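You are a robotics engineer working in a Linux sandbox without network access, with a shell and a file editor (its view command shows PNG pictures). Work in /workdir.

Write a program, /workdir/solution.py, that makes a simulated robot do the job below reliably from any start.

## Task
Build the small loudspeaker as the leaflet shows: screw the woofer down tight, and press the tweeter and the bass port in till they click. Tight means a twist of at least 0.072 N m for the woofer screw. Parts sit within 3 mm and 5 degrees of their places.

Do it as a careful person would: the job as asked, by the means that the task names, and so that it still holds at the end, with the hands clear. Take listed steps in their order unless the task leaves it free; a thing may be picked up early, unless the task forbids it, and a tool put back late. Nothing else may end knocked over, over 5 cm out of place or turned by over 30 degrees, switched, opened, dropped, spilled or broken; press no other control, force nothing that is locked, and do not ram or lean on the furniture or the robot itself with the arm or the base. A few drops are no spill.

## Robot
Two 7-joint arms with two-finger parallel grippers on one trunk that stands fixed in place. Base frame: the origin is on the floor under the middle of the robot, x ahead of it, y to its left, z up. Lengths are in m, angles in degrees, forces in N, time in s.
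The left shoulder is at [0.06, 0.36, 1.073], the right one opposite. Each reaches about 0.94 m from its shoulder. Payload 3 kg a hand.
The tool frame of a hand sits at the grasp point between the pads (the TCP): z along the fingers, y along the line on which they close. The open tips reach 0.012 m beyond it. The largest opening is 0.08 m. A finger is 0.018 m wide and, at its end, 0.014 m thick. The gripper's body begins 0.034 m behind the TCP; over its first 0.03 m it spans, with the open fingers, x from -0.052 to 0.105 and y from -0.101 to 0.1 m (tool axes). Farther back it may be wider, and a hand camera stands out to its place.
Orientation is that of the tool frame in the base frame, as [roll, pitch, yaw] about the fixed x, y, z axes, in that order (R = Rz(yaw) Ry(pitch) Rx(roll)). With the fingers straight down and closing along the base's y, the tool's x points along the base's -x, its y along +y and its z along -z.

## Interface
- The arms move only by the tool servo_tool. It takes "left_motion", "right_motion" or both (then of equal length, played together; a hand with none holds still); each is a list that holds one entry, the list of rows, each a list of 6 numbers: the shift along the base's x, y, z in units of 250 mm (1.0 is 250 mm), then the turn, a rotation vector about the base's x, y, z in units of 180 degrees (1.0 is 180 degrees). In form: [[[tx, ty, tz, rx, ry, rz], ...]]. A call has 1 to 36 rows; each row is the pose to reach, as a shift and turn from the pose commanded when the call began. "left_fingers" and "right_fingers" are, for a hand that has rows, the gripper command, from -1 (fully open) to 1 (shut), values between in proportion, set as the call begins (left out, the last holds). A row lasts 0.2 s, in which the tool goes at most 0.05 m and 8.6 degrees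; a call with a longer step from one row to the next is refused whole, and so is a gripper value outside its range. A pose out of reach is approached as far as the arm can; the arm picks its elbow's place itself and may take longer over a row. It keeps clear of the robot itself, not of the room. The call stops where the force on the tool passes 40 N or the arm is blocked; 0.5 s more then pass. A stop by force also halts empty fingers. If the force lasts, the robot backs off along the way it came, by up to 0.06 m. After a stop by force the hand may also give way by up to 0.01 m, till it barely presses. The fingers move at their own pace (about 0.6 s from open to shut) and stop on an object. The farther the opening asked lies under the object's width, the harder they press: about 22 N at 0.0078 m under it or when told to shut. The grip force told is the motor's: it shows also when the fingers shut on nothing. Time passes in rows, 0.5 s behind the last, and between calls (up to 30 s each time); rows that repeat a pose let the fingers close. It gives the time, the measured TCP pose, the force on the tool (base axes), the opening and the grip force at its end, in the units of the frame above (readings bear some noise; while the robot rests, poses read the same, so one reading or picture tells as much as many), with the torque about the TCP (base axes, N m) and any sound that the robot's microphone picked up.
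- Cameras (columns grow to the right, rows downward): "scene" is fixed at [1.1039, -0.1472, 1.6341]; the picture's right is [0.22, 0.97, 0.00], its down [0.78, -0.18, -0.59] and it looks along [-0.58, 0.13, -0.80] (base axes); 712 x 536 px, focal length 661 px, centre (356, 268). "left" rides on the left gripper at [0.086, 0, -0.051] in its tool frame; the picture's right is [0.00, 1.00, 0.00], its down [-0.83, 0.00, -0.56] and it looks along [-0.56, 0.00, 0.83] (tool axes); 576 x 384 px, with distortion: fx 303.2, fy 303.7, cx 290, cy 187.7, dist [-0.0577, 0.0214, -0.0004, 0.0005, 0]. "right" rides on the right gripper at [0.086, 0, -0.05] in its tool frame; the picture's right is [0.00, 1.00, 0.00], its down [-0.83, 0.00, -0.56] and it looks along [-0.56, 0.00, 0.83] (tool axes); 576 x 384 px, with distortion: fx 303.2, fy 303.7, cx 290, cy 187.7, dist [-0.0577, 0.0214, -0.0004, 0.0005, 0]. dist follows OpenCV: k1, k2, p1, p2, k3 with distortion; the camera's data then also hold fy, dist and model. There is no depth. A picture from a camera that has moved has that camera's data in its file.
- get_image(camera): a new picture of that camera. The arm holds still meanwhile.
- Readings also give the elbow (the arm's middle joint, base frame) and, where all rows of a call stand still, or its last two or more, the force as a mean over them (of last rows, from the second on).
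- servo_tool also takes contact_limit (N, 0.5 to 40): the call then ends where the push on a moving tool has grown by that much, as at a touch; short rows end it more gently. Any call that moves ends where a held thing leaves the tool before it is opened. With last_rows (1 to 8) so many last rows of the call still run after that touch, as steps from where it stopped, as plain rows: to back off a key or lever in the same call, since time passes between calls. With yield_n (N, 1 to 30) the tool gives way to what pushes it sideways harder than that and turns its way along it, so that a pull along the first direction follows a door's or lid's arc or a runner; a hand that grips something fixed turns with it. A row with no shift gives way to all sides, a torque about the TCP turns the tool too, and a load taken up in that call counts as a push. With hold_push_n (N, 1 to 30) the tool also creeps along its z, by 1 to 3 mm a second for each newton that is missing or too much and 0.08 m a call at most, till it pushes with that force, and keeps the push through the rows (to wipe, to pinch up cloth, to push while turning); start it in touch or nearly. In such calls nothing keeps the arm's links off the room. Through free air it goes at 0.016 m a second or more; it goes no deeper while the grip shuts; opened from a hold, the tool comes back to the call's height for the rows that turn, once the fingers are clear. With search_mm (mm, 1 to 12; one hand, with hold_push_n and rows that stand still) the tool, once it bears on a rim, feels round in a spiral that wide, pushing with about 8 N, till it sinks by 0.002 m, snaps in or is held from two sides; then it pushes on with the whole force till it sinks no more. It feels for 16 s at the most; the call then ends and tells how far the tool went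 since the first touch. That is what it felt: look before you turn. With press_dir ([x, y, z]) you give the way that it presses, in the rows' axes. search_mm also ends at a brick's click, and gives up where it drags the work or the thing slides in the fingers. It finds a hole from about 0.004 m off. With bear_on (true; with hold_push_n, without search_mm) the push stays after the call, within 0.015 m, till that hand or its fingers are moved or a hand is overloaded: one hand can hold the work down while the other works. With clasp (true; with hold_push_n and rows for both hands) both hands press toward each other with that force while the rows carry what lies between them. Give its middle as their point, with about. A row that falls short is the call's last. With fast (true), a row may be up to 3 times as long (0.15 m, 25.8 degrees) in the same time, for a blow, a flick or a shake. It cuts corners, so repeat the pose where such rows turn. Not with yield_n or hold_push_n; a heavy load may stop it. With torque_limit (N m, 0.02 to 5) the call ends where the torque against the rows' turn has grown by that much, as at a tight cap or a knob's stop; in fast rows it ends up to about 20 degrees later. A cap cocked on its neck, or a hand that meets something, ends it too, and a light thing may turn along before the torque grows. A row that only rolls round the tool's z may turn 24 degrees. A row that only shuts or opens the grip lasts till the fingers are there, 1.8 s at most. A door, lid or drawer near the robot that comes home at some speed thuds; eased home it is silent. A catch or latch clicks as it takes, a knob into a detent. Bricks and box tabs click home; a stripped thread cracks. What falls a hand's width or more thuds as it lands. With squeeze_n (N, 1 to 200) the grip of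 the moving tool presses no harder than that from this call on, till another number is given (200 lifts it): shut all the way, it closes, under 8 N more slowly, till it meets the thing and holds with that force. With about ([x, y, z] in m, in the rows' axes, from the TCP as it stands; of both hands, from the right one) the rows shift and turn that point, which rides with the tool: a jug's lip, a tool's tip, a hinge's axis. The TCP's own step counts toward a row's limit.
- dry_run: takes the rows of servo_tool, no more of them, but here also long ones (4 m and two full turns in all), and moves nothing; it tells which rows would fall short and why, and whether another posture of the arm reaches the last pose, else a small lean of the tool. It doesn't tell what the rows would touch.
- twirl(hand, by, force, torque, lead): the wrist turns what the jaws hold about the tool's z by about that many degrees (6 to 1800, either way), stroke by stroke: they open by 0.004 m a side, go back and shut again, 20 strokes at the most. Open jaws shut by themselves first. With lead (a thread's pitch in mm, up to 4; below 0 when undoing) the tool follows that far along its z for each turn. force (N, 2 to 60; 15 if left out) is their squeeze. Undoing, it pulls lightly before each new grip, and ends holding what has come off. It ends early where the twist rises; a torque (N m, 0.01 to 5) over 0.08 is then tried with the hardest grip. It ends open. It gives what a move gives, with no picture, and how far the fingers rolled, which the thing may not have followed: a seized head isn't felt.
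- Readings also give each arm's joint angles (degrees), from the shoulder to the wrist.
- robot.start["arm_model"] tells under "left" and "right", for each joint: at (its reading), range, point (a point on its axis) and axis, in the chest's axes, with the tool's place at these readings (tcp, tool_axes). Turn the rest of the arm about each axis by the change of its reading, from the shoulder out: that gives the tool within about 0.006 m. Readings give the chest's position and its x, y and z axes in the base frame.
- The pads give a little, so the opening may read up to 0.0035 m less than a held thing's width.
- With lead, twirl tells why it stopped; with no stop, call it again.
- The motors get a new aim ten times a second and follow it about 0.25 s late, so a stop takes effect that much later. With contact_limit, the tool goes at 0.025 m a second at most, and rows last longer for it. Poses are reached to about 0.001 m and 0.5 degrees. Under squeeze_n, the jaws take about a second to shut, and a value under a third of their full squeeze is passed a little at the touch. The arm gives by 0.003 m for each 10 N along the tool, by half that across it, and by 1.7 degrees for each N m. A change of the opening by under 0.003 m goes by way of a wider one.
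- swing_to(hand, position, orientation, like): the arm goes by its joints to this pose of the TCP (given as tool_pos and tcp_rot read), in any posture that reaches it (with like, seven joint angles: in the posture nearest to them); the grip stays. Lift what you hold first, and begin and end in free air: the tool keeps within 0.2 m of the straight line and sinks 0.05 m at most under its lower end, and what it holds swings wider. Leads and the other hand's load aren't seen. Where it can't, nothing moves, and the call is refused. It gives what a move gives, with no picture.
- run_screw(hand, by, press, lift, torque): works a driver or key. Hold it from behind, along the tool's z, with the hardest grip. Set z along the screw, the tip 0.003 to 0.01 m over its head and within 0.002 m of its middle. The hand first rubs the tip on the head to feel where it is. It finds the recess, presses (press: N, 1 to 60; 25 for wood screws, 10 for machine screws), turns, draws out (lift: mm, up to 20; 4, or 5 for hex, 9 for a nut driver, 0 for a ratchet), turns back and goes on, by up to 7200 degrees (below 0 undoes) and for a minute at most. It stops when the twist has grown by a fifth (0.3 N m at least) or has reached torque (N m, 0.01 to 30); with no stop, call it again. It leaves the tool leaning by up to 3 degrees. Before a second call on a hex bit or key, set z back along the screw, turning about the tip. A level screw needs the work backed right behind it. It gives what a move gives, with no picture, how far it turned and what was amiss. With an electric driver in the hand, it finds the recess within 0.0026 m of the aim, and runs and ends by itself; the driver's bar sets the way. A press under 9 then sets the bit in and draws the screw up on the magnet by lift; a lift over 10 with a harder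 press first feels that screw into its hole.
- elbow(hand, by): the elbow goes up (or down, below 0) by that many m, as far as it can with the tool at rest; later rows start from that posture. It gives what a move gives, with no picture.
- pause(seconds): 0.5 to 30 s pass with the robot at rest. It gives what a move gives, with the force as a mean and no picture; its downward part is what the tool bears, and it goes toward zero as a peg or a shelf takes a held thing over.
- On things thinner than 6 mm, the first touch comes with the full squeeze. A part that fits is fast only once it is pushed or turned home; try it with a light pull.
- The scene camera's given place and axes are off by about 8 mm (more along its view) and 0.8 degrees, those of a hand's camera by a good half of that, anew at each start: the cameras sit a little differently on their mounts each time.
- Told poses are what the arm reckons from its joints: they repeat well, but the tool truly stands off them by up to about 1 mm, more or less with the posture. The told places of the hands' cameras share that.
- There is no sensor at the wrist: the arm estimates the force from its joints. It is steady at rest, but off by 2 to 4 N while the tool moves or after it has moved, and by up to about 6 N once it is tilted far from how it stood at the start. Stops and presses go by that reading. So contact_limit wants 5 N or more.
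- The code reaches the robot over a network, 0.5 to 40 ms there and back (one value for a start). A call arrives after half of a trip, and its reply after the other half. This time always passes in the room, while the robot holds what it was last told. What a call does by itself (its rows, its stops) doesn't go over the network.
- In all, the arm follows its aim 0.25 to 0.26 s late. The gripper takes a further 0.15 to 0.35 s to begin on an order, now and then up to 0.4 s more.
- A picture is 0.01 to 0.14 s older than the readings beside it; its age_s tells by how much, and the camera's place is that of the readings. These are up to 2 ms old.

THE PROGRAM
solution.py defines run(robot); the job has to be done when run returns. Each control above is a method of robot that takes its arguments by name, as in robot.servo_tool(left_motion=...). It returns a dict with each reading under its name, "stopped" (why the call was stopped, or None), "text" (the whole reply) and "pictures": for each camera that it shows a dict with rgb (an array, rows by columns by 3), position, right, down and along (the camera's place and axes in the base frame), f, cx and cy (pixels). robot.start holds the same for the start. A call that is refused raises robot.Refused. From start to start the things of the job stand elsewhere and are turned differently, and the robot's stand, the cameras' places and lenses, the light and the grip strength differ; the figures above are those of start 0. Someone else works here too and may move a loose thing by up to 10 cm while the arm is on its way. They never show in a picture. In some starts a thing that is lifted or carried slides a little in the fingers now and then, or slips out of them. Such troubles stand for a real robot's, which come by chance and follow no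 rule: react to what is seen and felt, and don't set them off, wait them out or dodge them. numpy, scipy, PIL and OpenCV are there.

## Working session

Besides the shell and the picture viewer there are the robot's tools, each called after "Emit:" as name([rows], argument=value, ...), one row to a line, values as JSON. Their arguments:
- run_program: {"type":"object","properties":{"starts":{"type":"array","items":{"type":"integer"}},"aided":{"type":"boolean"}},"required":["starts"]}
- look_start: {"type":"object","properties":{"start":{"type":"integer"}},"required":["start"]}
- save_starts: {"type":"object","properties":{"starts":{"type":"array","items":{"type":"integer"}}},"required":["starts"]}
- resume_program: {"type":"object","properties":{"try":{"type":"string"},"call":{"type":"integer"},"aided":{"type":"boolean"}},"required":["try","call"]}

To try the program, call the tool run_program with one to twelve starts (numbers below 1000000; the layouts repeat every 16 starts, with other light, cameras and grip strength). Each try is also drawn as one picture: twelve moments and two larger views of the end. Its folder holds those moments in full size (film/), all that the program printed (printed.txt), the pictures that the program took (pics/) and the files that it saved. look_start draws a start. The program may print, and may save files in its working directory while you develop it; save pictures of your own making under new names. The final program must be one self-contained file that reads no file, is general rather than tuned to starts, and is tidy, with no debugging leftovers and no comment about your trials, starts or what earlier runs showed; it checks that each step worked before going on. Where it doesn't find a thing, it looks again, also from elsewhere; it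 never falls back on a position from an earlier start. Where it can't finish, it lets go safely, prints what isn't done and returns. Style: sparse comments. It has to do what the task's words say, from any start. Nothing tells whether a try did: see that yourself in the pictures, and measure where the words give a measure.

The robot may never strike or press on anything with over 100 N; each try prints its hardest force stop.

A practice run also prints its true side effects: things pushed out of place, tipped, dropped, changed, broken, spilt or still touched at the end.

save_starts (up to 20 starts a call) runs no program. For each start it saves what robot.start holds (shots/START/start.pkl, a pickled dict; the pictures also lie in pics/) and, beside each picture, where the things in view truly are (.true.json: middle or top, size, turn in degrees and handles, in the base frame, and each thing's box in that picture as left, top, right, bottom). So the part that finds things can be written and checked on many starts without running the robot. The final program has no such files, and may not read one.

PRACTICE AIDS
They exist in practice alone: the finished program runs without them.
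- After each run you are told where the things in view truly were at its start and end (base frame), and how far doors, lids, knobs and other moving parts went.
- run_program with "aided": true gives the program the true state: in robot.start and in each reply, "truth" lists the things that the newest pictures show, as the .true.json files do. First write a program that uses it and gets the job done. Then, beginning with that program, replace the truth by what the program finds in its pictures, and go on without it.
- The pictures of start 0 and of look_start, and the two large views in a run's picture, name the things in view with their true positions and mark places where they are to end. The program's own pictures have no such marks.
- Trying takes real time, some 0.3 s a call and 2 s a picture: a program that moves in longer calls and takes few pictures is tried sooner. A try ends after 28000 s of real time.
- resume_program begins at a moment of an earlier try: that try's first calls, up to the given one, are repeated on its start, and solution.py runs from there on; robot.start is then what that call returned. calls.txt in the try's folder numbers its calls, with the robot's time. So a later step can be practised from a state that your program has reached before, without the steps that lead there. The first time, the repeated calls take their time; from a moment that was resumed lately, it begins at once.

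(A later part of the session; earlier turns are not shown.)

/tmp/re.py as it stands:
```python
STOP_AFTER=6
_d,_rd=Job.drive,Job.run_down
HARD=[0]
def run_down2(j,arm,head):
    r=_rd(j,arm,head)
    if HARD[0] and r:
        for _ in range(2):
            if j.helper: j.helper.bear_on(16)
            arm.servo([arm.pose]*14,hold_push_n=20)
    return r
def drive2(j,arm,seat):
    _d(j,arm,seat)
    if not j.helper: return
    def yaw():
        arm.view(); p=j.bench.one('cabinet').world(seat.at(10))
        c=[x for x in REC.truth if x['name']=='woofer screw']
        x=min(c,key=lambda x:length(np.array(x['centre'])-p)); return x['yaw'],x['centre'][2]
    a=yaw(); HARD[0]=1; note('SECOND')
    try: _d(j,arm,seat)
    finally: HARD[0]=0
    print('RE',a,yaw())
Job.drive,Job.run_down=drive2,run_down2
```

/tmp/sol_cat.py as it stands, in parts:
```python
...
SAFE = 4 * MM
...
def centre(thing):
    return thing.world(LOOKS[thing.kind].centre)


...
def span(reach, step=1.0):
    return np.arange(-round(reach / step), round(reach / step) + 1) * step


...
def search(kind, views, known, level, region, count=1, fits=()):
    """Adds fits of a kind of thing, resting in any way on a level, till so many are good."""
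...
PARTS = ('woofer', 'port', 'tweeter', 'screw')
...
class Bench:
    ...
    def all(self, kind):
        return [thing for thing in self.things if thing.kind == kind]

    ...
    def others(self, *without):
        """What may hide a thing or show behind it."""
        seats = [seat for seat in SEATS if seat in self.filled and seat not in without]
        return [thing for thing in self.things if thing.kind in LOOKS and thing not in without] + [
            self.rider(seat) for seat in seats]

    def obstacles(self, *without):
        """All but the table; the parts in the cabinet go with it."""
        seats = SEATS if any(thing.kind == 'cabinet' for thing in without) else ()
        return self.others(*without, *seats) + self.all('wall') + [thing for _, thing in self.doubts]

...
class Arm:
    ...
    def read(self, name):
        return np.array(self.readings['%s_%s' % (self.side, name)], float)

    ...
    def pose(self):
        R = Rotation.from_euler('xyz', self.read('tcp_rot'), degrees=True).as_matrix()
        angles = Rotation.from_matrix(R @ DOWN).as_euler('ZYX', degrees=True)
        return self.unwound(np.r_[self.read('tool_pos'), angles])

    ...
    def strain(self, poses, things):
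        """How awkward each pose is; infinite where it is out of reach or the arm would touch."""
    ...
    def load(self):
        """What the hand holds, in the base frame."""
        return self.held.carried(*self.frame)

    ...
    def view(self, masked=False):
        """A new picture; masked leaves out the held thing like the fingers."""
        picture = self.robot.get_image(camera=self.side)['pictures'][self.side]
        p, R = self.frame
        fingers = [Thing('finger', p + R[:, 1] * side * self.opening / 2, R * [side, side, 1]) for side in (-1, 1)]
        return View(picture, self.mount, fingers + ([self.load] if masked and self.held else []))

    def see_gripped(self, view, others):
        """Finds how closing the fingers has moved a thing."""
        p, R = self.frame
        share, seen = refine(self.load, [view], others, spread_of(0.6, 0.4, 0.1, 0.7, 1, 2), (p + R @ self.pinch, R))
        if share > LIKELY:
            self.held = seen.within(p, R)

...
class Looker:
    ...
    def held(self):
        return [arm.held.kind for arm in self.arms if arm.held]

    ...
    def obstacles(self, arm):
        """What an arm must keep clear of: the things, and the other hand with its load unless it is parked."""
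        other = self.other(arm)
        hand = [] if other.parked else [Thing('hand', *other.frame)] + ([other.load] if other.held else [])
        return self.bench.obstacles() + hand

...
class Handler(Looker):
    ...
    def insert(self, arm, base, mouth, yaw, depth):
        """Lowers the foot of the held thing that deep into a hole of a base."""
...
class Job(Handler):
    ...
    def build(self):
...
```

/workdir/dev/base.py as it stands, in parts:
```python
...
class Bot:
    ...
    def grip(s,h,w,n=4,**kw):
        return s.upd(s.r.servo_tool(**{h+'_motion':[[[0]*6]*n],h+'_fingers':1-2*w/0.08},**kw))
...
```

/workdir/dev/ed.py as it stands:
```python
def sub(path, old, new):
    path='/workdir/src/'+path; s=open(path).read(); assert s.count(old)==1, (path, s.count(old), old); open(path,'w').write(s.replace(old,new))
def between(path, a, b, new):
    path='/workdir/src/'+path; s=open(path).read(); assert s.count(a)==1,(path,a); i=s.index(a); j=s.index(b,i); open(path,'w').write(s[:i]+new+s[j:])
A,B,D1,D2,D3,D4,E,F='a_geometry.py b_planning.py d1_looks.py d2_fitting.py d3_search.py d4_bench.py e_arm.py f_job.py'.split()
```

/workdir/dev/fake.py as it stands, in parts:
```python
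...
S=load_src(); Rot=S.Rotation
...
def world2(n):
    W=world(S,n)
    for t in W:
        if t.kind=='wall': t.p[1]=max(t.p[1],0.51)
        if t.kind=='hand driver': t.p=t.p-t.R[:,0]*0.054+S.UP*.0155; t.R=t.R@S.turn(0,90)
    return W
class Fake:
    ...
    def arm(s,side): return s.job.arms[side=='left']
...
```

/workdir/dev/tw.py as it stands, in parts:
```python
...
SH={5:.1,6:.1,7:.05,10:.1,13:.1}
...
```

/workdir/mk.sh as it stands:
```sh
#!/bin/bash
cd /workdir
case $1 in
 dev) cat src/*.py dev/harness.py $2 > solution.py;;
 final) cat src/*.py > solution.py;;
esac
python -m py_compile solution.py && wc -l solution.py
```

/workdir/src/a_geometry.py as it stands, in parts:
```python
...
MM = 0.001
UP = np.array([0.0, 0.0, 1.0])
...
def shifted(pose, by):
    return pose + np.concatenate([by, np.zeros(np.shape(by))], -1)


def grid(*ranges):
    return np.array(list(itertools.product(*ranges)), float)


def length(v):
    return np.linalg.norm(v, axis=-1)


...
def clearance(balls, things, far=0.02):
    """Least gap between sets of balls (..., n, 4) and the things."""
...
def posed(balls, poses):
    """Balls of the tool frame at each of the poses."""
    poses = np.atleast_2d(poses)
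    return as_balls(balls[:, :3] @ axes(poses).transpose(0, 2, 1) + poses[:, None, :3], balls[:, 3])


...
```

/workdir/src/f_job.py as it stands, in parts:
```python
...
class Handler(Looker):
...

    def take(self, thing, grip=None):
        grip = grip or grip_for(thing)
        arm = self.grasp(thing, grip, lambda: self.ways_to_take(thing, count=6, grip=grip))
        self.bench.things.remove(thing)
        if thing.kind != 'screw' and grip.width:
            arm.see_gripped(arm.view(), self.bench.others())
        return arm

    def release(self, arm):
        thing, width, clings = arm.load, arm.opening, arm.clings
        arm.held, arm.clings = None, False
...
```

View /workdir/runs/080_start301/film.png

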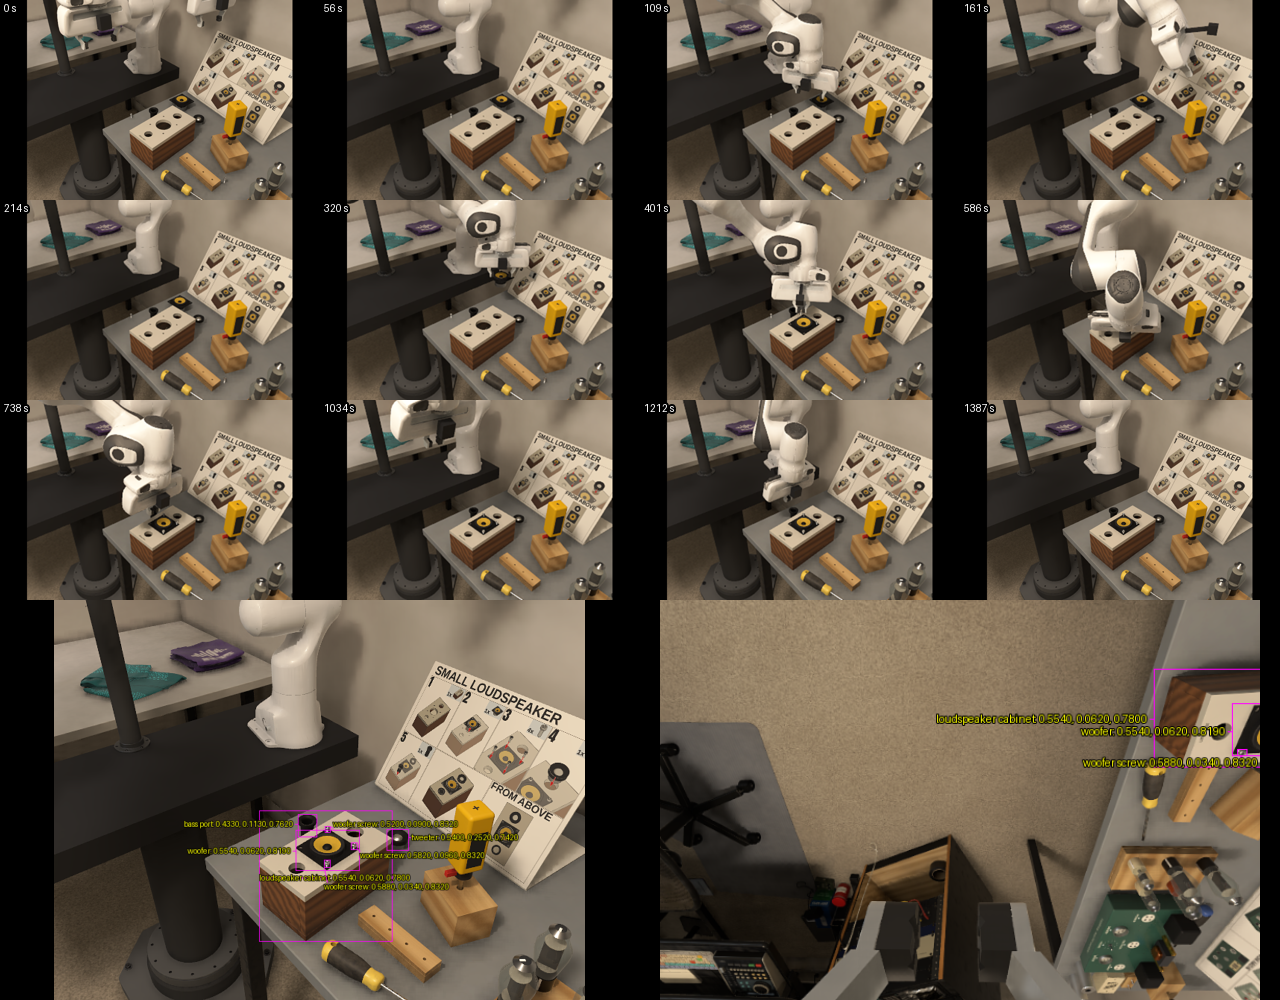

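View /workdir/runs/080_start304/film.png

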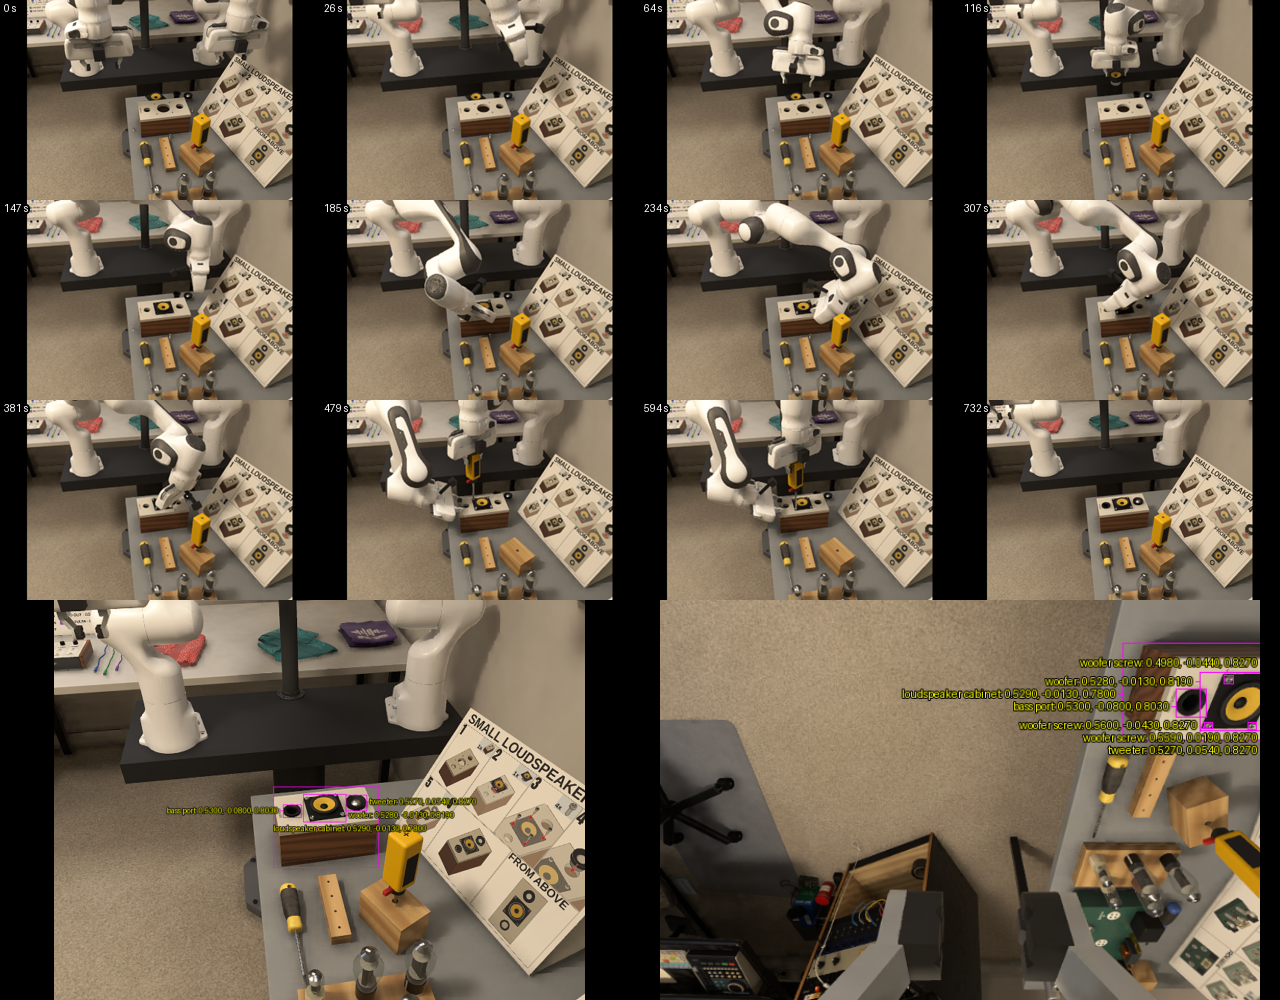

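```bash
cd /workdir; cp solution.py /tmp/solution_080.py; cp -r src /tmp/src_080; ls runs/080_start301 runs/080_start301/pics | head -30; ls runs/080_start301/pics | wc -l; head -5 runs/080_start301/calls.txt | cut -c1-300
```

```text
runs/080_start301:
calls.txt
film
film.png
pics
printed.txt
solution.py

runs/080_start301/pics:
000_left.json
000_left.png
000_right.json
000_right.png
000_scene.json
000_scene.png
003_right.json
003_right.png
005_right.json
005_right.png
008_right.json
008_right.png
010_right.json
010_right.png
012_right.json
012_right.png
017_left.json
017_left.png
020_left.json
020_left.png
022_left.json
444
1 1.8 s servo_tool
2 3.1 s servo_tool
3 3.1 s get_image
4 4.9 s servo_tool
5 5.0 s get_image
```

```bash
cd /workdir; cat > dev/pl.py <<'EOF'
import sys,glob,json,os,numpy as np
r='/workdir/runs/'+sys.argv[1]; lo,hi=(int(sys.argv[2]),int(sys.argv[3])) if len(sys.argv)>2 else (0,9999)
T={int(l.split()[0]):l.split()[1] for l in open(r+'/calls.txt')}
for f in sorted(glob.glob(r+'/pics/*.json')):
    b=os.path.basename(f); n=int(b.split('_')[0])
    if n and lo<=n<=hi:
        j=json.load(open(f)); p=np.array(j['position']); a=np.array(j['along'])
        print(b[:-5],T.get(n),p.round(3),'looks at',(p+a*(0.78-p[2])/a[2]).round(3)[:2])
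EOF
python dev/pl.py 080_start301 100 480; cat runs/080_start301/printed.txt | head -20
```

```text
101_right 208.2 [0.357 0.214 0.861] looks at [0.4   0.249]
107_right 220.5 [0.356 0.214 0.831] looks at [0.384 0.236]
111_right 224.8 [ 0.459 -0.071  1.22 ] looks at [ 0.573 -0.07 ]
114_right 242.2 [ 0.45  -0.021  1.141] looks at [0.57  0.012]
116_right 250.3 [ 0.571 -0.067  1.14 ] looks at [0.571 0.025]
118_right 255.3 [ 0.659 -0.036  1.14 ] looks at [ 0.664 -0.038]
120_right 261.8 [0.704 0.047 1.139] looks at [0.753 0.047]
125_left 269.1 [0.45  0.145 1.141] looks at [0.571 0.113]
127_left 274.3 [0.57  0.19  1.141] looks at [0.571 0.098]
129_left 277.6 [0.66 0.16 1.14] looks at [0.666 0.163]
131_left 285.3 [0.705 0.078 1.141] looks at [0.754 0.077]
134_left 288.0 [0.801 0.127 0.874] looks at [0.793 0.114]
138_left 298.1 [ 0.722 -0.008  0.869] looks at [0.774 0.082]
143_right 311.3 [0.463 0.117 0.86 ] looks at [0.456 0.161]
146_right 314.2 [0.379 0.203 0.847] looks at [0.431 0.184]
152_left 322.7 [0.548 0.217 0.867] looks at [0.619 0.217]
157_left 328.1 [0.689 0.255 0.922] looks at [0.651 0.223]
162_right 334.8 [0.287 0.064 0.86 ] looks at [0.332 0.063]
165_right 342.8 [0.38  0.01  0.861] looks at [0.358 0.049]
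169_right 349.1 [0.36  0.309 0.861] looks at [0.403 0.275]
174_right 359.6 [0.359 0.307 0.831] looks at [0.386 0.285]
178_right 364.6 [0.484 0.114 0.944] looks at [0.576 0.045]
188_right 375.3 [0.482 0.111 0.924] looks at [0.565 0.053]
192_left 386.7 [0.552 0.217 0.83 ] looks at [0.593 0.217]
199_left 397.0 [0.645 0.172 0.913] looks at [0.587 0.081]
207_left 404.6 [0.629 0.174 0.915] looks at [0.575 0.079]
214_left 411.0 [0.63  0.174 0.894] looks at [0.584 0.093]
217_left 414.8 [0.63  0.174 0.924] looks at [0.573 0.072]
222_right 422.2 [0.465 0.11  0.854] looks at [0.461 0.135]
229_right 437.8 [0.559 0.042 0.937] looks at [0.519 0.08 ]
237_right 448.2 [0.572 0.042 0.941] looks at [0.529 0.08 ]
244_right 463.0 [0.572 0.044 0.918] looks at [0.535 0.074]
247_right 464.7 [0.572 0.044 0.949] looks at [0.527 0.08 ]
249_right 500.1 [0.409 0.028 0.854] looks at [0.386 0.04 ]
260_right 524.0 [0.46  0.02  1.221] looks at [0.573 0.021]
262_right 530.8 [ 0.4   -0.082  1.139] looks at [ 0.52  -0.049]
264_right 533.1 [ 0.577 -0.16   1.14 ] looks at [ 0.577 -0.069]
266_right 538.7 [ 0.708 -0.108  1.14 ] looks at [ 0.712 -0.11 ]
269_right 550.6 [0.774 0.034 1.14 ] looks at [0.823 0.035]
273_left 561.8 [0.4   0.204 1.141] looks at [0.522 0.173]
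275_left 568.7 [0.577 0.284 1.14 ] looks at [0.577 0.191]
277_left 570.7 [0.708 0.231 1.141] looks at [0.713 0.234]
279_left 573.6 [0.774 0.088 1.141] looks at [0.825 0.09 ]
284_right 581.8 [0.459 0.03  0.95 ] looks at [0.555 0.03 ]
286_right 585.0 [ 0.552 -0.023  0.949] looks at [0.505 0.058]
290_left 588.0 [0.47  0.218 0.86 ] looks at [0.504 0.247]
293_left 590.8 [0.505 0.317 0.86 ] looks at [0.513 0.274]
297_left 594.4 [0.788 0.272 0.891] looks at [0.858 0.214]
300_left 598.2 [0.916 0.214 1.019] looks at [0.881 0.2  ]
304_right 605.3 [0.473 0.125 0.96 ] looks at [0.575 0.126]
307_right 609.6 [0.564 0.074 0.959] looks at [0.515 0.16 ]
311_left 613.9 [0.814 0.15  0.871] looks at [0.811 0.145]
318_left 626.2 [0.567 0.068 0.955] looks at [0.577 0.058]
326_left 668.0 [0.552 0.067 0.956] looks at [0.564 0.058]
333_left 691.5 [0.552 0.067 0.934] looks at [0.564 0.06 ]
336_left 699.7 [0.552 0.067 0.964] looks at [0.566 0.059]
340_right 708.9 [ 0.459 -0.07   1.22 ] looks at [ 0.571 -0.071]
342_right 713.6 [ 0.451 -0.021  1.141] looks at [0.57  0.013]
344_right 720.4 [ 0.57  -0.066  1.139] looks at [0.57  0.028]
346_right 723.4 [ 0.66  -0.035  1.141] looks at [ 0.664 -0.038]
348_right 728.1 [0.705 0.047 1.14 ] looks at [0.755 0.048]
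353_left 742.9 [0.45  0.145 1.141] looks at [0.572 0.113]
355_left 748.2 [0.572 0.19  1.141] looks at [0.57  0.101]
357_left 752.9 [0.66  0.163 1.14 ] looks at [0.664 0.164]
359_left 755.0 [0.705 0.078 1.14 ] looks at [0.755 0.079]
364_right 766.6 [0.527 0.034 0.942] looks at [0.619 0.033]
366_right 768.8 [ 0.619 -0.018  0.943] looks at [0.573 0.059]
370_left 779.0 [0.872 0.031 0.899] looks at [0.854 0.025]
375_left 787.6 [ 0.728 -0.021  0.828] looks at [0.805 0.007]
379_right 793.3 [0.526 0.034 0.964] looks at [0.63  0.034]
381_right 795.1 [ 0.619 -0.019  0.966] looks at [0.567 0.069]
385_left 804.3 [0.463 0.095 0.95 ] looks at [0.557 0.096]
387_left 807.3 [0.555 0.149 0.95 ] looks at [0.507 0.067]
392_right 834.5 [0.464 0.027 0.96 ] looks at [0.563 0.028]
394_right 840.7 [ 0.555 -0.025  0.961] looks at [0.504 0.062]
398_left 850.8 [0.613 0.039 0.872] looks at [0.638 0.084]
402_left 858.1 [0.664 0.188 0.898] looks at [0.653 0.124]
405_left 867.1 [0.797 0.137 0.858] looks at [0.784 0.114]
409_left 877.3 [0.719 0.004 0.879] looks at [0.761 0.075]
414_right 889.0 [ 0.46  -0.022  1.221] looks at [ 0.571 -0.021]
416_right 892.9 [ 0.414 -0.046  1.139] looks at [ 0.536 -0.015]
418_right 894.9 [ 0.575 -0.109  1.141] looks at [ 0.574 -0.017]
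420_right 901.5 [ 0.694 -0.068  1.14 ] looks at [ 0.699 -0.07 ]
422_right 903.4 [0.755 0.041 1.139] looks at [0.803 0.041]
426_left 912.2 [0.415 0.172 1.141] looks at [0.534 0.139]
428_left 917.6 [0.576 0.232 1.141] looks at [0.575 0.141]
430_left 921.8 [0.695 0.193 1.14 ] looks at [0.7   0.195]
432_left 924.2 [0.756 0.083 1.141] looks at [0.804 0.082]
435_left 927.9 [0.872 0.031 0.899] looks at [0.855 0.025]
439_left 934.1 [0.723 0.07  0.87 ] looks at [0.821 0.034]
442_left 938.6 [0.464 0.069 0.961] looks at [0.561 0.105]
444_left 941.2 [0.532 0.15  0.96 ] looks at [0.514 0.052]
448_right 948.6 [0.462 0.026 0.96 ] looks at [0.564 0.025]
450_right 951.9 [ 0.555 -0.027  0.96 ] looks at [0.504 0.058]
455_left 957.7 [0.337 0.403 0.869] looks at [0.353 0.376]
458_left 972.7 [0.322 0.306 0.96 ] looks at [0.354 0.36 ]
460_left 977.4 [0.593 0.056 0.871] looks at [0.633 0.09 ]
464_left 983.3 [0.664 0.19  0.898] looks at [0.653 0.125]
469_right 995.8 [0.496 0.002 0.95 ] looks at [0.591 0.003]
471_right 996.6 [ 0.588 -0.049  0.95 ] looks at [0.541 0.032]
Setback: the woofer left the fingers.
Setback: the woofer left the fingers.
Setback: the screw left the fingers.
Setback: the screw is not in its place.
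Setback: no room to take the screw.
Setback: the fingers missed the screw.
Setback: the screw is not in sight.
Setback: the screw is not in sight.
Setback: the screw is not in sight.
Setback: the screw is not in sight.
Setback: the screw is not in sight.
Not done: put the screws in; drive the screws; check the screws; set the tweeter in; press the tweeter home; set the bass port in; press the bass port home.
```

```bash
cd /workdir; sed -n 248,259p runs/080_start301/calls.txt; cat > dev/mont.py <<'EOF'
import sys,glob,cv2,numpy as np
r='/workdir/runs/'+sys.argv[1]; ims=[]
for n in sys.argv[2:]:
    f=glob.glob(r+'/pics/%03d_*.png'%int(n))[0]; im=cv2.imread(f)[::-1,::-1].copy(); im=cv2.resize(im,(576,384)); cv2.putText(im,n,(5,20),0,.7,(0,255,255),2); ims.append(im)
while len(ims)%3: ims.append(ims[0]*0)
cv2.imwrite('/tmp/mont.png',np.vstack([np.hstack(ims[i:i+3]) for i in range(0,len(ims),3)]))
EOF
python dev/mont.py 080_start301 249 260 262 269 279 336; ls runs/080_start301/film
```

```text
248 498.8 s servo_tool
249 500.1 s servo_tool
250 503.3 s servo_tool
251 503.3 s get_image
252 508.0 s servo_tool
253 508.0 s get_image
254 513.6 s servo_tool
255 515.0 s swing_to
256 518.1 s servo_tool
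257 518.2 s get_image
258 519.0 s servo_tool
259 524.0 s servo_tool
00_0s.png
01_56s.png
02_109s.png
03_161s.png
04_214s.png
05_320s.png
06_401s.png
07_586s.png
08_738s.png
09_1034s.png
10_1212s.png
11_1387s.png
```

View /tmp/mont.png

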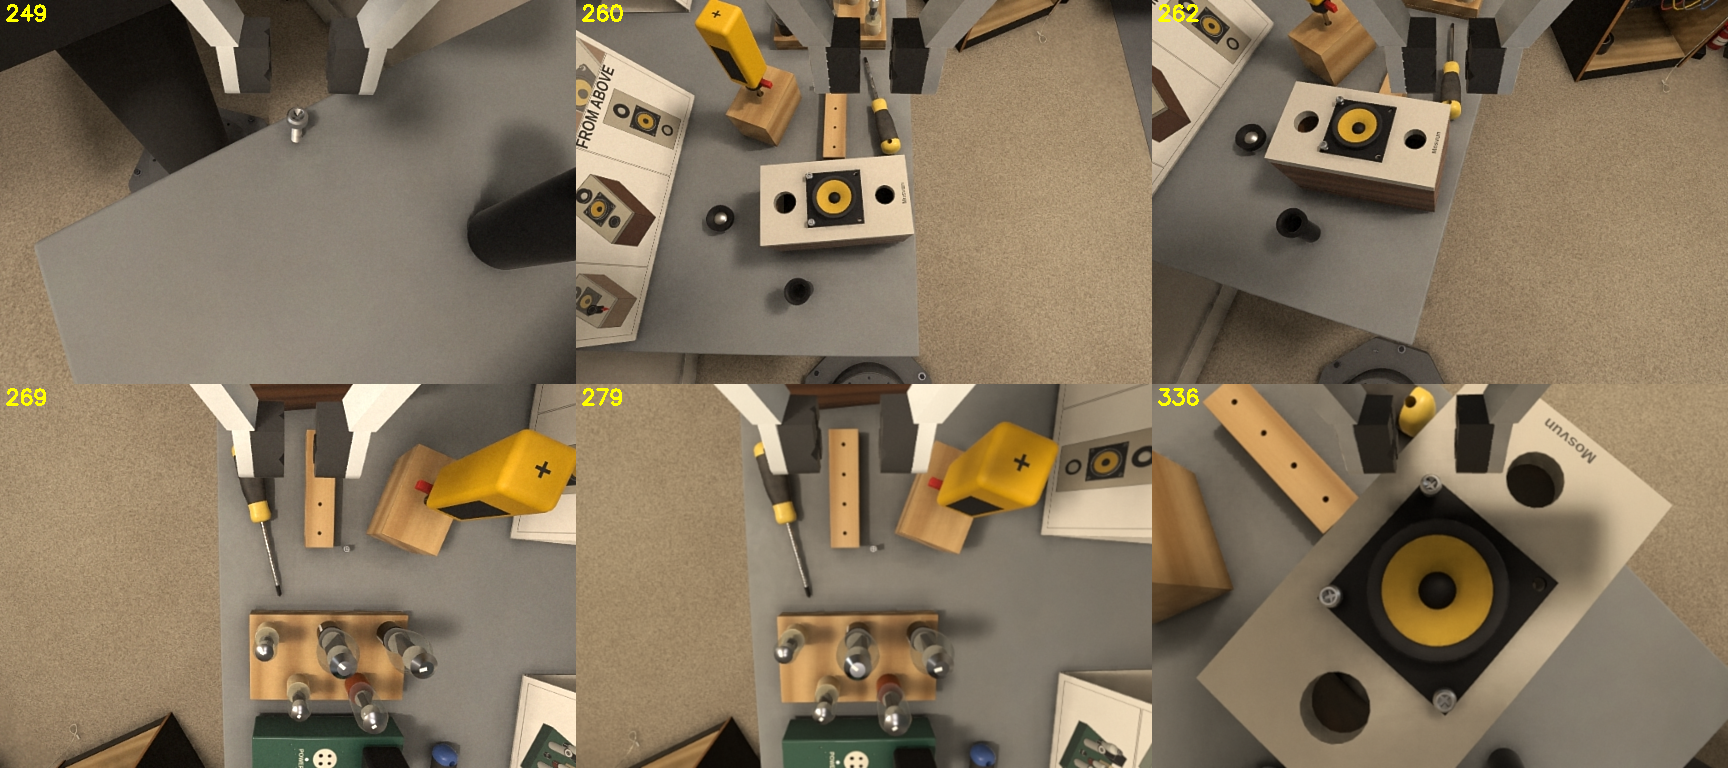

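```bash
cd /workdir; cat > dev/sl.py <<'EOF'
import glob,re,pickle,numpy as np
for r in sorted(glob.glob('/workdir/runs/0[4-7]*_start*')):
    try: L=open(r+'/log.txt').read().split('\n')
    except: continue
    for i,l in enumerate(L):
        m=re.search(r"SETBACK Trouble\('the (\w+) left",l)
        if not m: continue
        mv=[(k,x) for k,x in enumerate(L[:i]) if re.match(r'\d+ t',x)]
        pos=lambda x:np.array(eval(re.search(r'\[.*?\]',x)[0]))
        g=[x for k,x in mv if 'fingers<grasp' in x]
        if not g: continue
        d=mv[-2][1]
        nxt=[x for x in L[i:] if x.startswith('   # map')][:1]
        pic=[int(re.match(r'\d+ pic (\d+)',x)[1]) for x in L[i:] if re.match(r'\d+ pic',x)][:12]
        prev=[int(re.match(r'\d+ pic (\d+)',x)[1]) for x in L[:i] if re.match(r'\d+ pic',x)][-1]
        name={'screw':'woofer screw','port':'bass port'}.get(m[1],m[1])
        try:
            st=pickle.load(open(r+'/p%03d.pkl'%pic[0],'rb'))['state']
            known=[t[1] for t in st['things'] if t[0]==m[1]]
            seen={tuple(np.round(x['centre'],3)) for p in pic for x in pickle.load(open(r+'/p%03d.pkl'%p,'rb'))['last'].get('truth',[]) if x['name']==name}
            seen=[np.array(s) for s in seen if not any(np.linalg.norm(k[:2]-s[:2])<.004 for k in known) and not (m[1]=='screw' and .825<s[2]<.833 and abs(s[2]-.832)<.0006)]
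        except Exception as e: seen=[]
        p=pos(d); q=pos(g[-1])
        print(r[-12:],m[1],d.split()[3][:28].ljust(28),'from pick',((p-q)*1000).round(),'rest',[((s-p)[:2]*1000).round().tolist() for s in seen][:2])
EOF
python dev/sl.py
```

```text
/047_start14 screw move<follow_route<travel<aim from pick [  26. -114.  113.] rest [[-8.0, 31.0], [84.0, -124.0]]
s/054_start0 screw move<follow_route<travel<aim from pick [-56.  16. 119.] rest [[98.0, 31.0]]
s/054_start0 screw move<follow_route<travel<put from pick [ -1.   0. 165.] rest [[-8.0, 10.0]]
s/054_start1 tweeter move<follow_route<travel<aim from pick [ -0.   0. 120.] rest [[-36.0, 50.0], [-36.0, 50.0]]
s/054_start3 screw move<follow_route<travel<aim from pick [ -0.  -0. 155.] rest [[-30.0, -5.0], [-53.0, -103.0]]
s/055_start9 screw move<follow_route<travel<com from pick [ 67.  -4. 135.] rest [[337.0, -15.0], [-48.0, 13.0]]
s/056_start9 screw feel<gauge<gauge<gauge_besid from pick [  74. -195.  108.] rest [[2.0, 39.0]]
s/057_start0 screw move<follow_route<travel<spo from pick [-0. -0. 44.] rest [[5.0, 10.0]]
s/057_start9 screw move<follow_route<travel<aim from pick [  0.  -0. 168.] rest [[-3.0, 11.0]]
s/057_start9 screw move<follow_route<travel<put from pick [-50. 301.  24.] rest [[49.0, 3.0]]
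062_start105 screw move<follow_route<travel<aim from pick [  0.  -1. 138.] rest [[-97.0, 1.0]]
062_start110 tweeter move<follow_route<travel<aim from pick [ -1.  -1. 117.] rest [[2.0, 5.0], [2.0, 4.0]]
062_start111 screw move<follow_route<travel<aim from pick [-129.  -42.  180.] rest [[14.0, 84.0]]
068_start104 screw move<follow_route<travel<aim from pick [-142.   -6.  179.] rest [[57.0, -2.0]]
068_start104 tweeter move<follow_route<travel<aim from pick [ 0.  1. 92.] rest [[-7.0, 16.0], [2.0, 23.0]]
068_start104 tweeter move<follow_route<travel<aim from pick [ -0.   1. 108.] rest [[-10.0, -18.0], [92.0, -116.0]]
068_start111 tweeter move<follow_route<travel<aim from pick [-1.  0. 99.] rest [[56.0, -126.0], [-12.0, -3.0]]
071_start118 woofer move<follow_route<travel<aim from pick [  0.  -1. 109.] rest [[-3.0, 7.0], [143.0, -20.0]]
071_start118 tweeter move<follow_route<travel<aim from pick [ 85. -92. 120.] rest [[-59.0, 70.0], [-79.0, 85.0]]
071_start118 tweeter move<follow_route<travel<aim from pick [-1. -0. 92.] rest [[-21.0, 13.0]]
071_start125 screw move<follow_route<travel<aim from pick [-12. -32. 197.] rest [[-1.0, 26.0]]
071_start133 screw move<follow_route<travel<aim from pick [  0.   0. 150.] rest [[-1.0, -1.0]]
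071_start133 screw move<follow_route<travel<aim from pick [ -0.  -0. 150.] rest [[-64.0, -22.0], [-283.0, 142.0]]
071_start133 tweeter move<follow_route<travel<aim from pick [ 0. -0. 92.] rest [[1.0, 2.0], [1.0, 2.0]]
076_start204 woofer move<follow_route<travel<aim from pick [ -0.   0. 120.] rest [[27.0, -53.0], [-36.0, -56.0]]
076_start204 woofer move<follow_route<travel<rea from pick [-49.  84.  45.] rest [[-16.0, -82.0]]
076_start206 tweeter move<follow_route<travel<aim from pick [ -0.  -1. 105.] rest [[31.0, -59.0], [-15.0, -7.0]]
076_start210 woofer move<follow_route<travel<aim from pick [ -0.  -1. 100.] rest [[-11.0, -40.0], [-12.0, 98.0]]
076_start210 screw move<follow_route<travel<aim from pick [-24.  28. 120.] rest [[55.0, -202.0]]
076_start210 screw move<follow_route<travel<aim from pick [ -0.   0. 196.] rest [[40.0, -28.0], [-10.0, -382.0]]
076_start210 screw move<follow_route<travel<rea from pick [52. -7. 13.] rest [[-5.0, 27.0], [-104.0, -348.0]]
079_start212 woofer move<follow_route<travel<aim from pick [  1.   0. 108.] rest [[-23.0, 32.0], [2.0, 49.0]]
079_start212 tweeter move<follow_route<travel<aim from pick [ 72.  67. 135.] rest [[112.0, 103.0], [-16.0, -22.0]]
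079_start214 woofer move<follow_route<travel<aim from pick [ -0.  -1. 120.] rest [[16.0, 47.0]]
079_start214 tweeter move<follow_route<travel<aim from pick [ -1.   1. 120.] rest [[18.0, 7.0], [18.0, 6.0]]
079_start218 port move<follow_route<travel<aim from pick [ -0.  -0. 103.] rest [[-17.0, 80.0], [8.0, -41.0]]
079_start218 port move<follow_route<travel<aim from pick [ -0.  -1. 127.] rest [[13.0, 36.0], [-11.0, 12.0]]
```

```bash
cd /workdir/dev; cat > /tmp/mg.py <<'EOF'
import sys; sys.path.insert(0,'/workdir/dev')
import fake; from fake import *
for n in range(16):
    W=world2(n); c=np.array([.338,-.159+SH.get(n,0)]); cab=[t for t in W if t.kind=='cabinet'][0]
    print(n,(cab.p[:2]*1000-c*1000).round(),[(t.kind[:3],*((t.p[:2]-c)*1000).round().astype(int).tolist()) for t in W if t.kind in S.PARTS and (t.p[:2]-c).min()<.07])
EOF
python /tmp/mg.py
```

```text
Traceback (most recent call last):
  File "/tmp/mg.py", line 2, in <module>
    import fake; from fake import *
  File "/workdir/dev/fake.py", line 3, in <module>
    import sys,traceback; sys.path.insert(0,'/workdir/dev')
  File "/tmp/re.py", line 2, in <module>
    _d,_rd=Job.drive,Job.run_down
NameError: name 'Job' is not defined
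```

```bash
cd /workdir/dev; mv /tmp/re.py /tmp/re_exp.py; python /tmp/mg.py
```

```text
0 [217. 147.] [('woo', 66, 139), ('scr', 228, 20), ('twe', 56, 299)]
1 [217. 147.] [('scr', 3, 149), ('scr', 381, 22), ('por', 46, 106)]
2 [217. 147.] [('woo', 69, 183), ('scr', 264, 25), ('por', 120, 51)]
3 [189. 157.] [('scr', 27, 109), ('scr', 269, 17), ('por', 51, 153)]
4 [217. 147.] [('scr', 207, 22), ('twe', 36, 44), ('por', 58, 286)]
5 [217. 154.] [('woo', 62, 73)]
6 [212. 130.] [('woo', 68, 153), ('scr', 345, 16), ('scr', 259, 2), ('por', 96, 45)]
7 [217. 147.] [('scr', 147, 5), ('scr', 259, 24)]
8 [221. 137.] [('scr', 313, 8), ('por', 116, 46)]
9 [224. 157.] [('woo', 66, 189), ('por', 74, 33)]
10 [207. 130.] [('por', 60, 91)]
11 [207. 162.] [('woo', 69, 127), ('scr', 319, 18), ('scr', 160, 6), ('twe', 39, 313), ('por', 71, 49)]
12 [217. 147.] [('scr', 140, 10), ('twe', 49, 247)]
13 [216. 121.] [('scr', 11, 122)]
14 [218. 130.] [('woo', 92, 57), ('scr', 315, 22)]
15 [213. 164.] [('por', 71, 68)]
```

```bash
cd /workdir/dev; cat > e_tmp.py <<'EOF'
from ed import *
sub(F,'''    def take(self, thing, grip=None):
''','''    def leave_edge(self, arm):
        """Brings a part that stood near the table's edge some way inward, if there is room, before it is lifted."""
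        moves = grid(span(90, 15), span(90, 15), (8, 25, 45)) * MM
        margins = (centre(arm.load)[:2] - self.bench.corners[0] + np.vstack([[0, 0], moves[:, :2]])).min(1)
        gains = np.minimum(margins[1:], 0.09) - margins[0] - 0.25 * length(moves)
        things, balls = self.obstacles(arm), arm.balls()
        for move in moves[np.argsort(-gains)[:(gains > 0.01).sum()]]:
            corners = shifted(arm.pose, np.array([move * UP, move]))
            way = between(*corners, 5 * MM)
            gaps = clearance(posed(balls, np.vstack([corners[0], way])), things)
            if gaps.min() >= min(gaps[0], 2.5 * SAFE) and np.isfinite(arm.strain(way, things)).all():
                return arm.move(*corners, step=0.015)

    def take(self, thing, grip=None):
''')
sub(F,'''            arm.see_gripped(arm.view(), self.bench.others())
        return arm
''','''            arm.see_gripped(arm.view(), self.bench.others())
        if thing.kind in PARTS and grip.width:
            self.leave_edge(arm)
        return arm
''')
EOF
python e_tmp.py; cat > /tmp/fk.py <<'EOF'
import sys; sys.path.insert(0,'/workdir/dev')
import fake; from fake import *
le=S.Handler.leave_edge
def leave(s,arm):
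    m=lambda:(S.centre(arm.load)[:2]-s.bench.corners[0]).min()*1000
    a=m(); z=arm.pose[2]; t=time.time(); le(s,arm); 
    if a<76: print('\n     EDGE',arm.held.kind,round(a),'->',round(m()),'h',round((arm.pose[2]-z)*1000),'%.1fs'%(time.time()-t),end=' ')
S.Handler.leave_edge=leave
for N in map(int,sys.argv[1:]):
    fake.N=N; fake.W=world2(N); r=Fake(N); r.job=S.Job(r); print('==',N,end=' '); r.job.build(); print('   calls',r.n,r.worst,flush=True)
EOF
(python /tmp/fk.py 0 1 2 3 4 5 6 7 > /tmp/a.txt 2>&1 & python /tmp/fk.py 8 9 10 11 12 13 14 15 > /tmp/b.txt 2>&1; wait); cat /tmp/a.txt /tmp/b.txt | grep -o "== [0-9]*\|EDGE [a-z]* [0-9]* -> [0-9]* h [0-9]* [0-9.]*s\|TROUBLE.*\|The loud.*\|Not done.*\|calls.*\|Error.*" | tr '\n' ' ' | sed 's/==/\n==/g'
```

```text
== 0 EDGE woofer 66 -> 96 h 8 0.0s EDGE screw 20 -> 20 h 0 0.2s EDGE tweeter 56 -> 101 h 8 0.0s The loudspeaker is built. calls 205 {} 
== 1 EDGE screw 3 -> 48 h 45 0.1s EDGE screw 22 -> 97 h 45 0.1s EDGE port 46 -> 91 h 8 0.0s The loudspeaker is built. calls 196 {} 
== 2 EDGE woofer 69 -> 99 h 25 0.0s EDGE screw 25 -> 25 h 0 0.2s EDGE port 51 -> 96 h 8 0.1s The loudspeaker is built. calls 204 {} 
== 3 EDGE screw 27 -> 79 h 25 0.1s EDGE screw 17 -> 92 h 25 0.1s EDGE tweeter 73 -> 88 h 8 0.0s EDGE port 51 -> 96 h 8 0.0s The loudspeaker is built. calls 188 {} 
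== 4 EDGE screw 22 -> 22 h 0 0.2s EDGE tweeter 36 -> 66 h 45 0.1s EDGE port 58 -> 88 h 8 0.0s The loudspeaker is built. calls 186 {} 
== 5 EDGE woofer 62 -> 88 h 25 0.1s EDGE port 50 -> 95 h 8 0.0s The loudspeaker is built. calls 235 {} 
== 6 EDGE woofer 68 -> 98 h 25 0.1s EDGE screw 16 -> 91 h 45 0.1s EDGE screw 2 -> 2 h 0 0.2s EDGE port 45 -> 90 h 8 0.0s The loudspeaker is built. calls 187 {} 
== 7 EDGE screw 5 -> 5 h 0 0.1s EDGE screw 24 -> 24 h 0 0.2s The loudspeaker is built. calls 200 {} 
== 8 EDGE screw 8 -> 98 h 45 0.1s EDGE port 46 -> 91 h 8 0.1s The loudspeaker is built. calls 204 {} 
== 9 EDGE woofer 66 -> 96 h 25 0.1s EDGE port 33 -> 89 h 8 0.1s The loudspeaker is built. calls 223 {} 
== 10 EDGE woofer 74 -> 74 h 0 0.0s EDGE port 60 -> 90 h 25 0.1s EDGE port 60 -> 90 h 8 0.0s The loudspeaker is built. calls 202 {} 
== 11 EDGE woofer 69 -> 99 h 25 0.0s EDGE screw 18 -> 93 h 45 0.2s EDGE screw 6 -> 6 h 0 0.2s EDGE tweeter 39 -> 99 h 25 0.1s EDGE port 49 -> 94 h 8 0.0s The loudspeaker is built. calls 209 {} 
== 12 EDGE screw 10 -> 100 h 8 0.1s EDGE tweeter 49 -> 94 h 25 0.1s The loudspeaker is built. calls 196 {} 
== 13 EDGE screw 11 -> 71 h 8 0.1s The loudspeaker is built. calls 200 {} 
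== 14 EDGE woofer 57 -> 87 h 8 0.0s EDGE screw 22 -> 22 h 0 0.2s The loudspeaker is built. calls 205 {} 
== 15 EDGE woofer 73 -> 73 h 0 0.0s EDGE port 68 -> 98 h 8 0.0s The loudspeaker is built. calls 202 {} 
```

```bash
cd /workdir/dev; cat > e_tmp.py <<'EOF'
from ed import *
sub(F,"np.minimum(margins[1:], 0.09)","np.minimum(margins[1:], 0.08)")
sub(F,"(gains > 0.01).sum()","(gains > 0.016).sum()")
EOF
python e_tmp.py; cd ..; ./mk.sh dev; python dev/pl.py 080_start304 300 400 | tail -14
```

```text
2366 solution.py
303_left 576.9 [ 0.486 -0.026  1.1  ] looks at [0.672 0.089]
323_left 628.1 [ 0.425 -0.026  1.1  ] looks at [0.607 0.082]
339_left 656.1 [ 0.486 -0.084  1.1  ] looks at [0.673 0.016]
353_left 673.6 [ 0.487 -0.088  1.104] looks at [0.671 0.022]
357_left 678.5 [0.687 0.038 1.058] looks at [0.853 0.11 ]
367_left 694.1 [0.686 0.038 1.009] looks at [0.823 0.096]
371_right 699.6 [ 0.433 -0.014  0.924] looks at [ 0.602 -0.013]
373_right 700.5 [ 0.569 -0.082  0.939] looks at [0.503 0.03 ]
376_right 704.5 [0.318 0.181 0.836] looks at [0.351 0.163]
381_right 713.0 [0.319 0.18  0.807] looks at [0.336 0.171]
385_right 722.3 [ 0.485 -0.022  0.92 ] looks at [0.53  0.062]
394_right None [ 0.485 -0.024  0.924] looks at [0.532 0.063]
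396_right None [ 0.529 -0.033  0.935] looks at [0.526 0.072]
```

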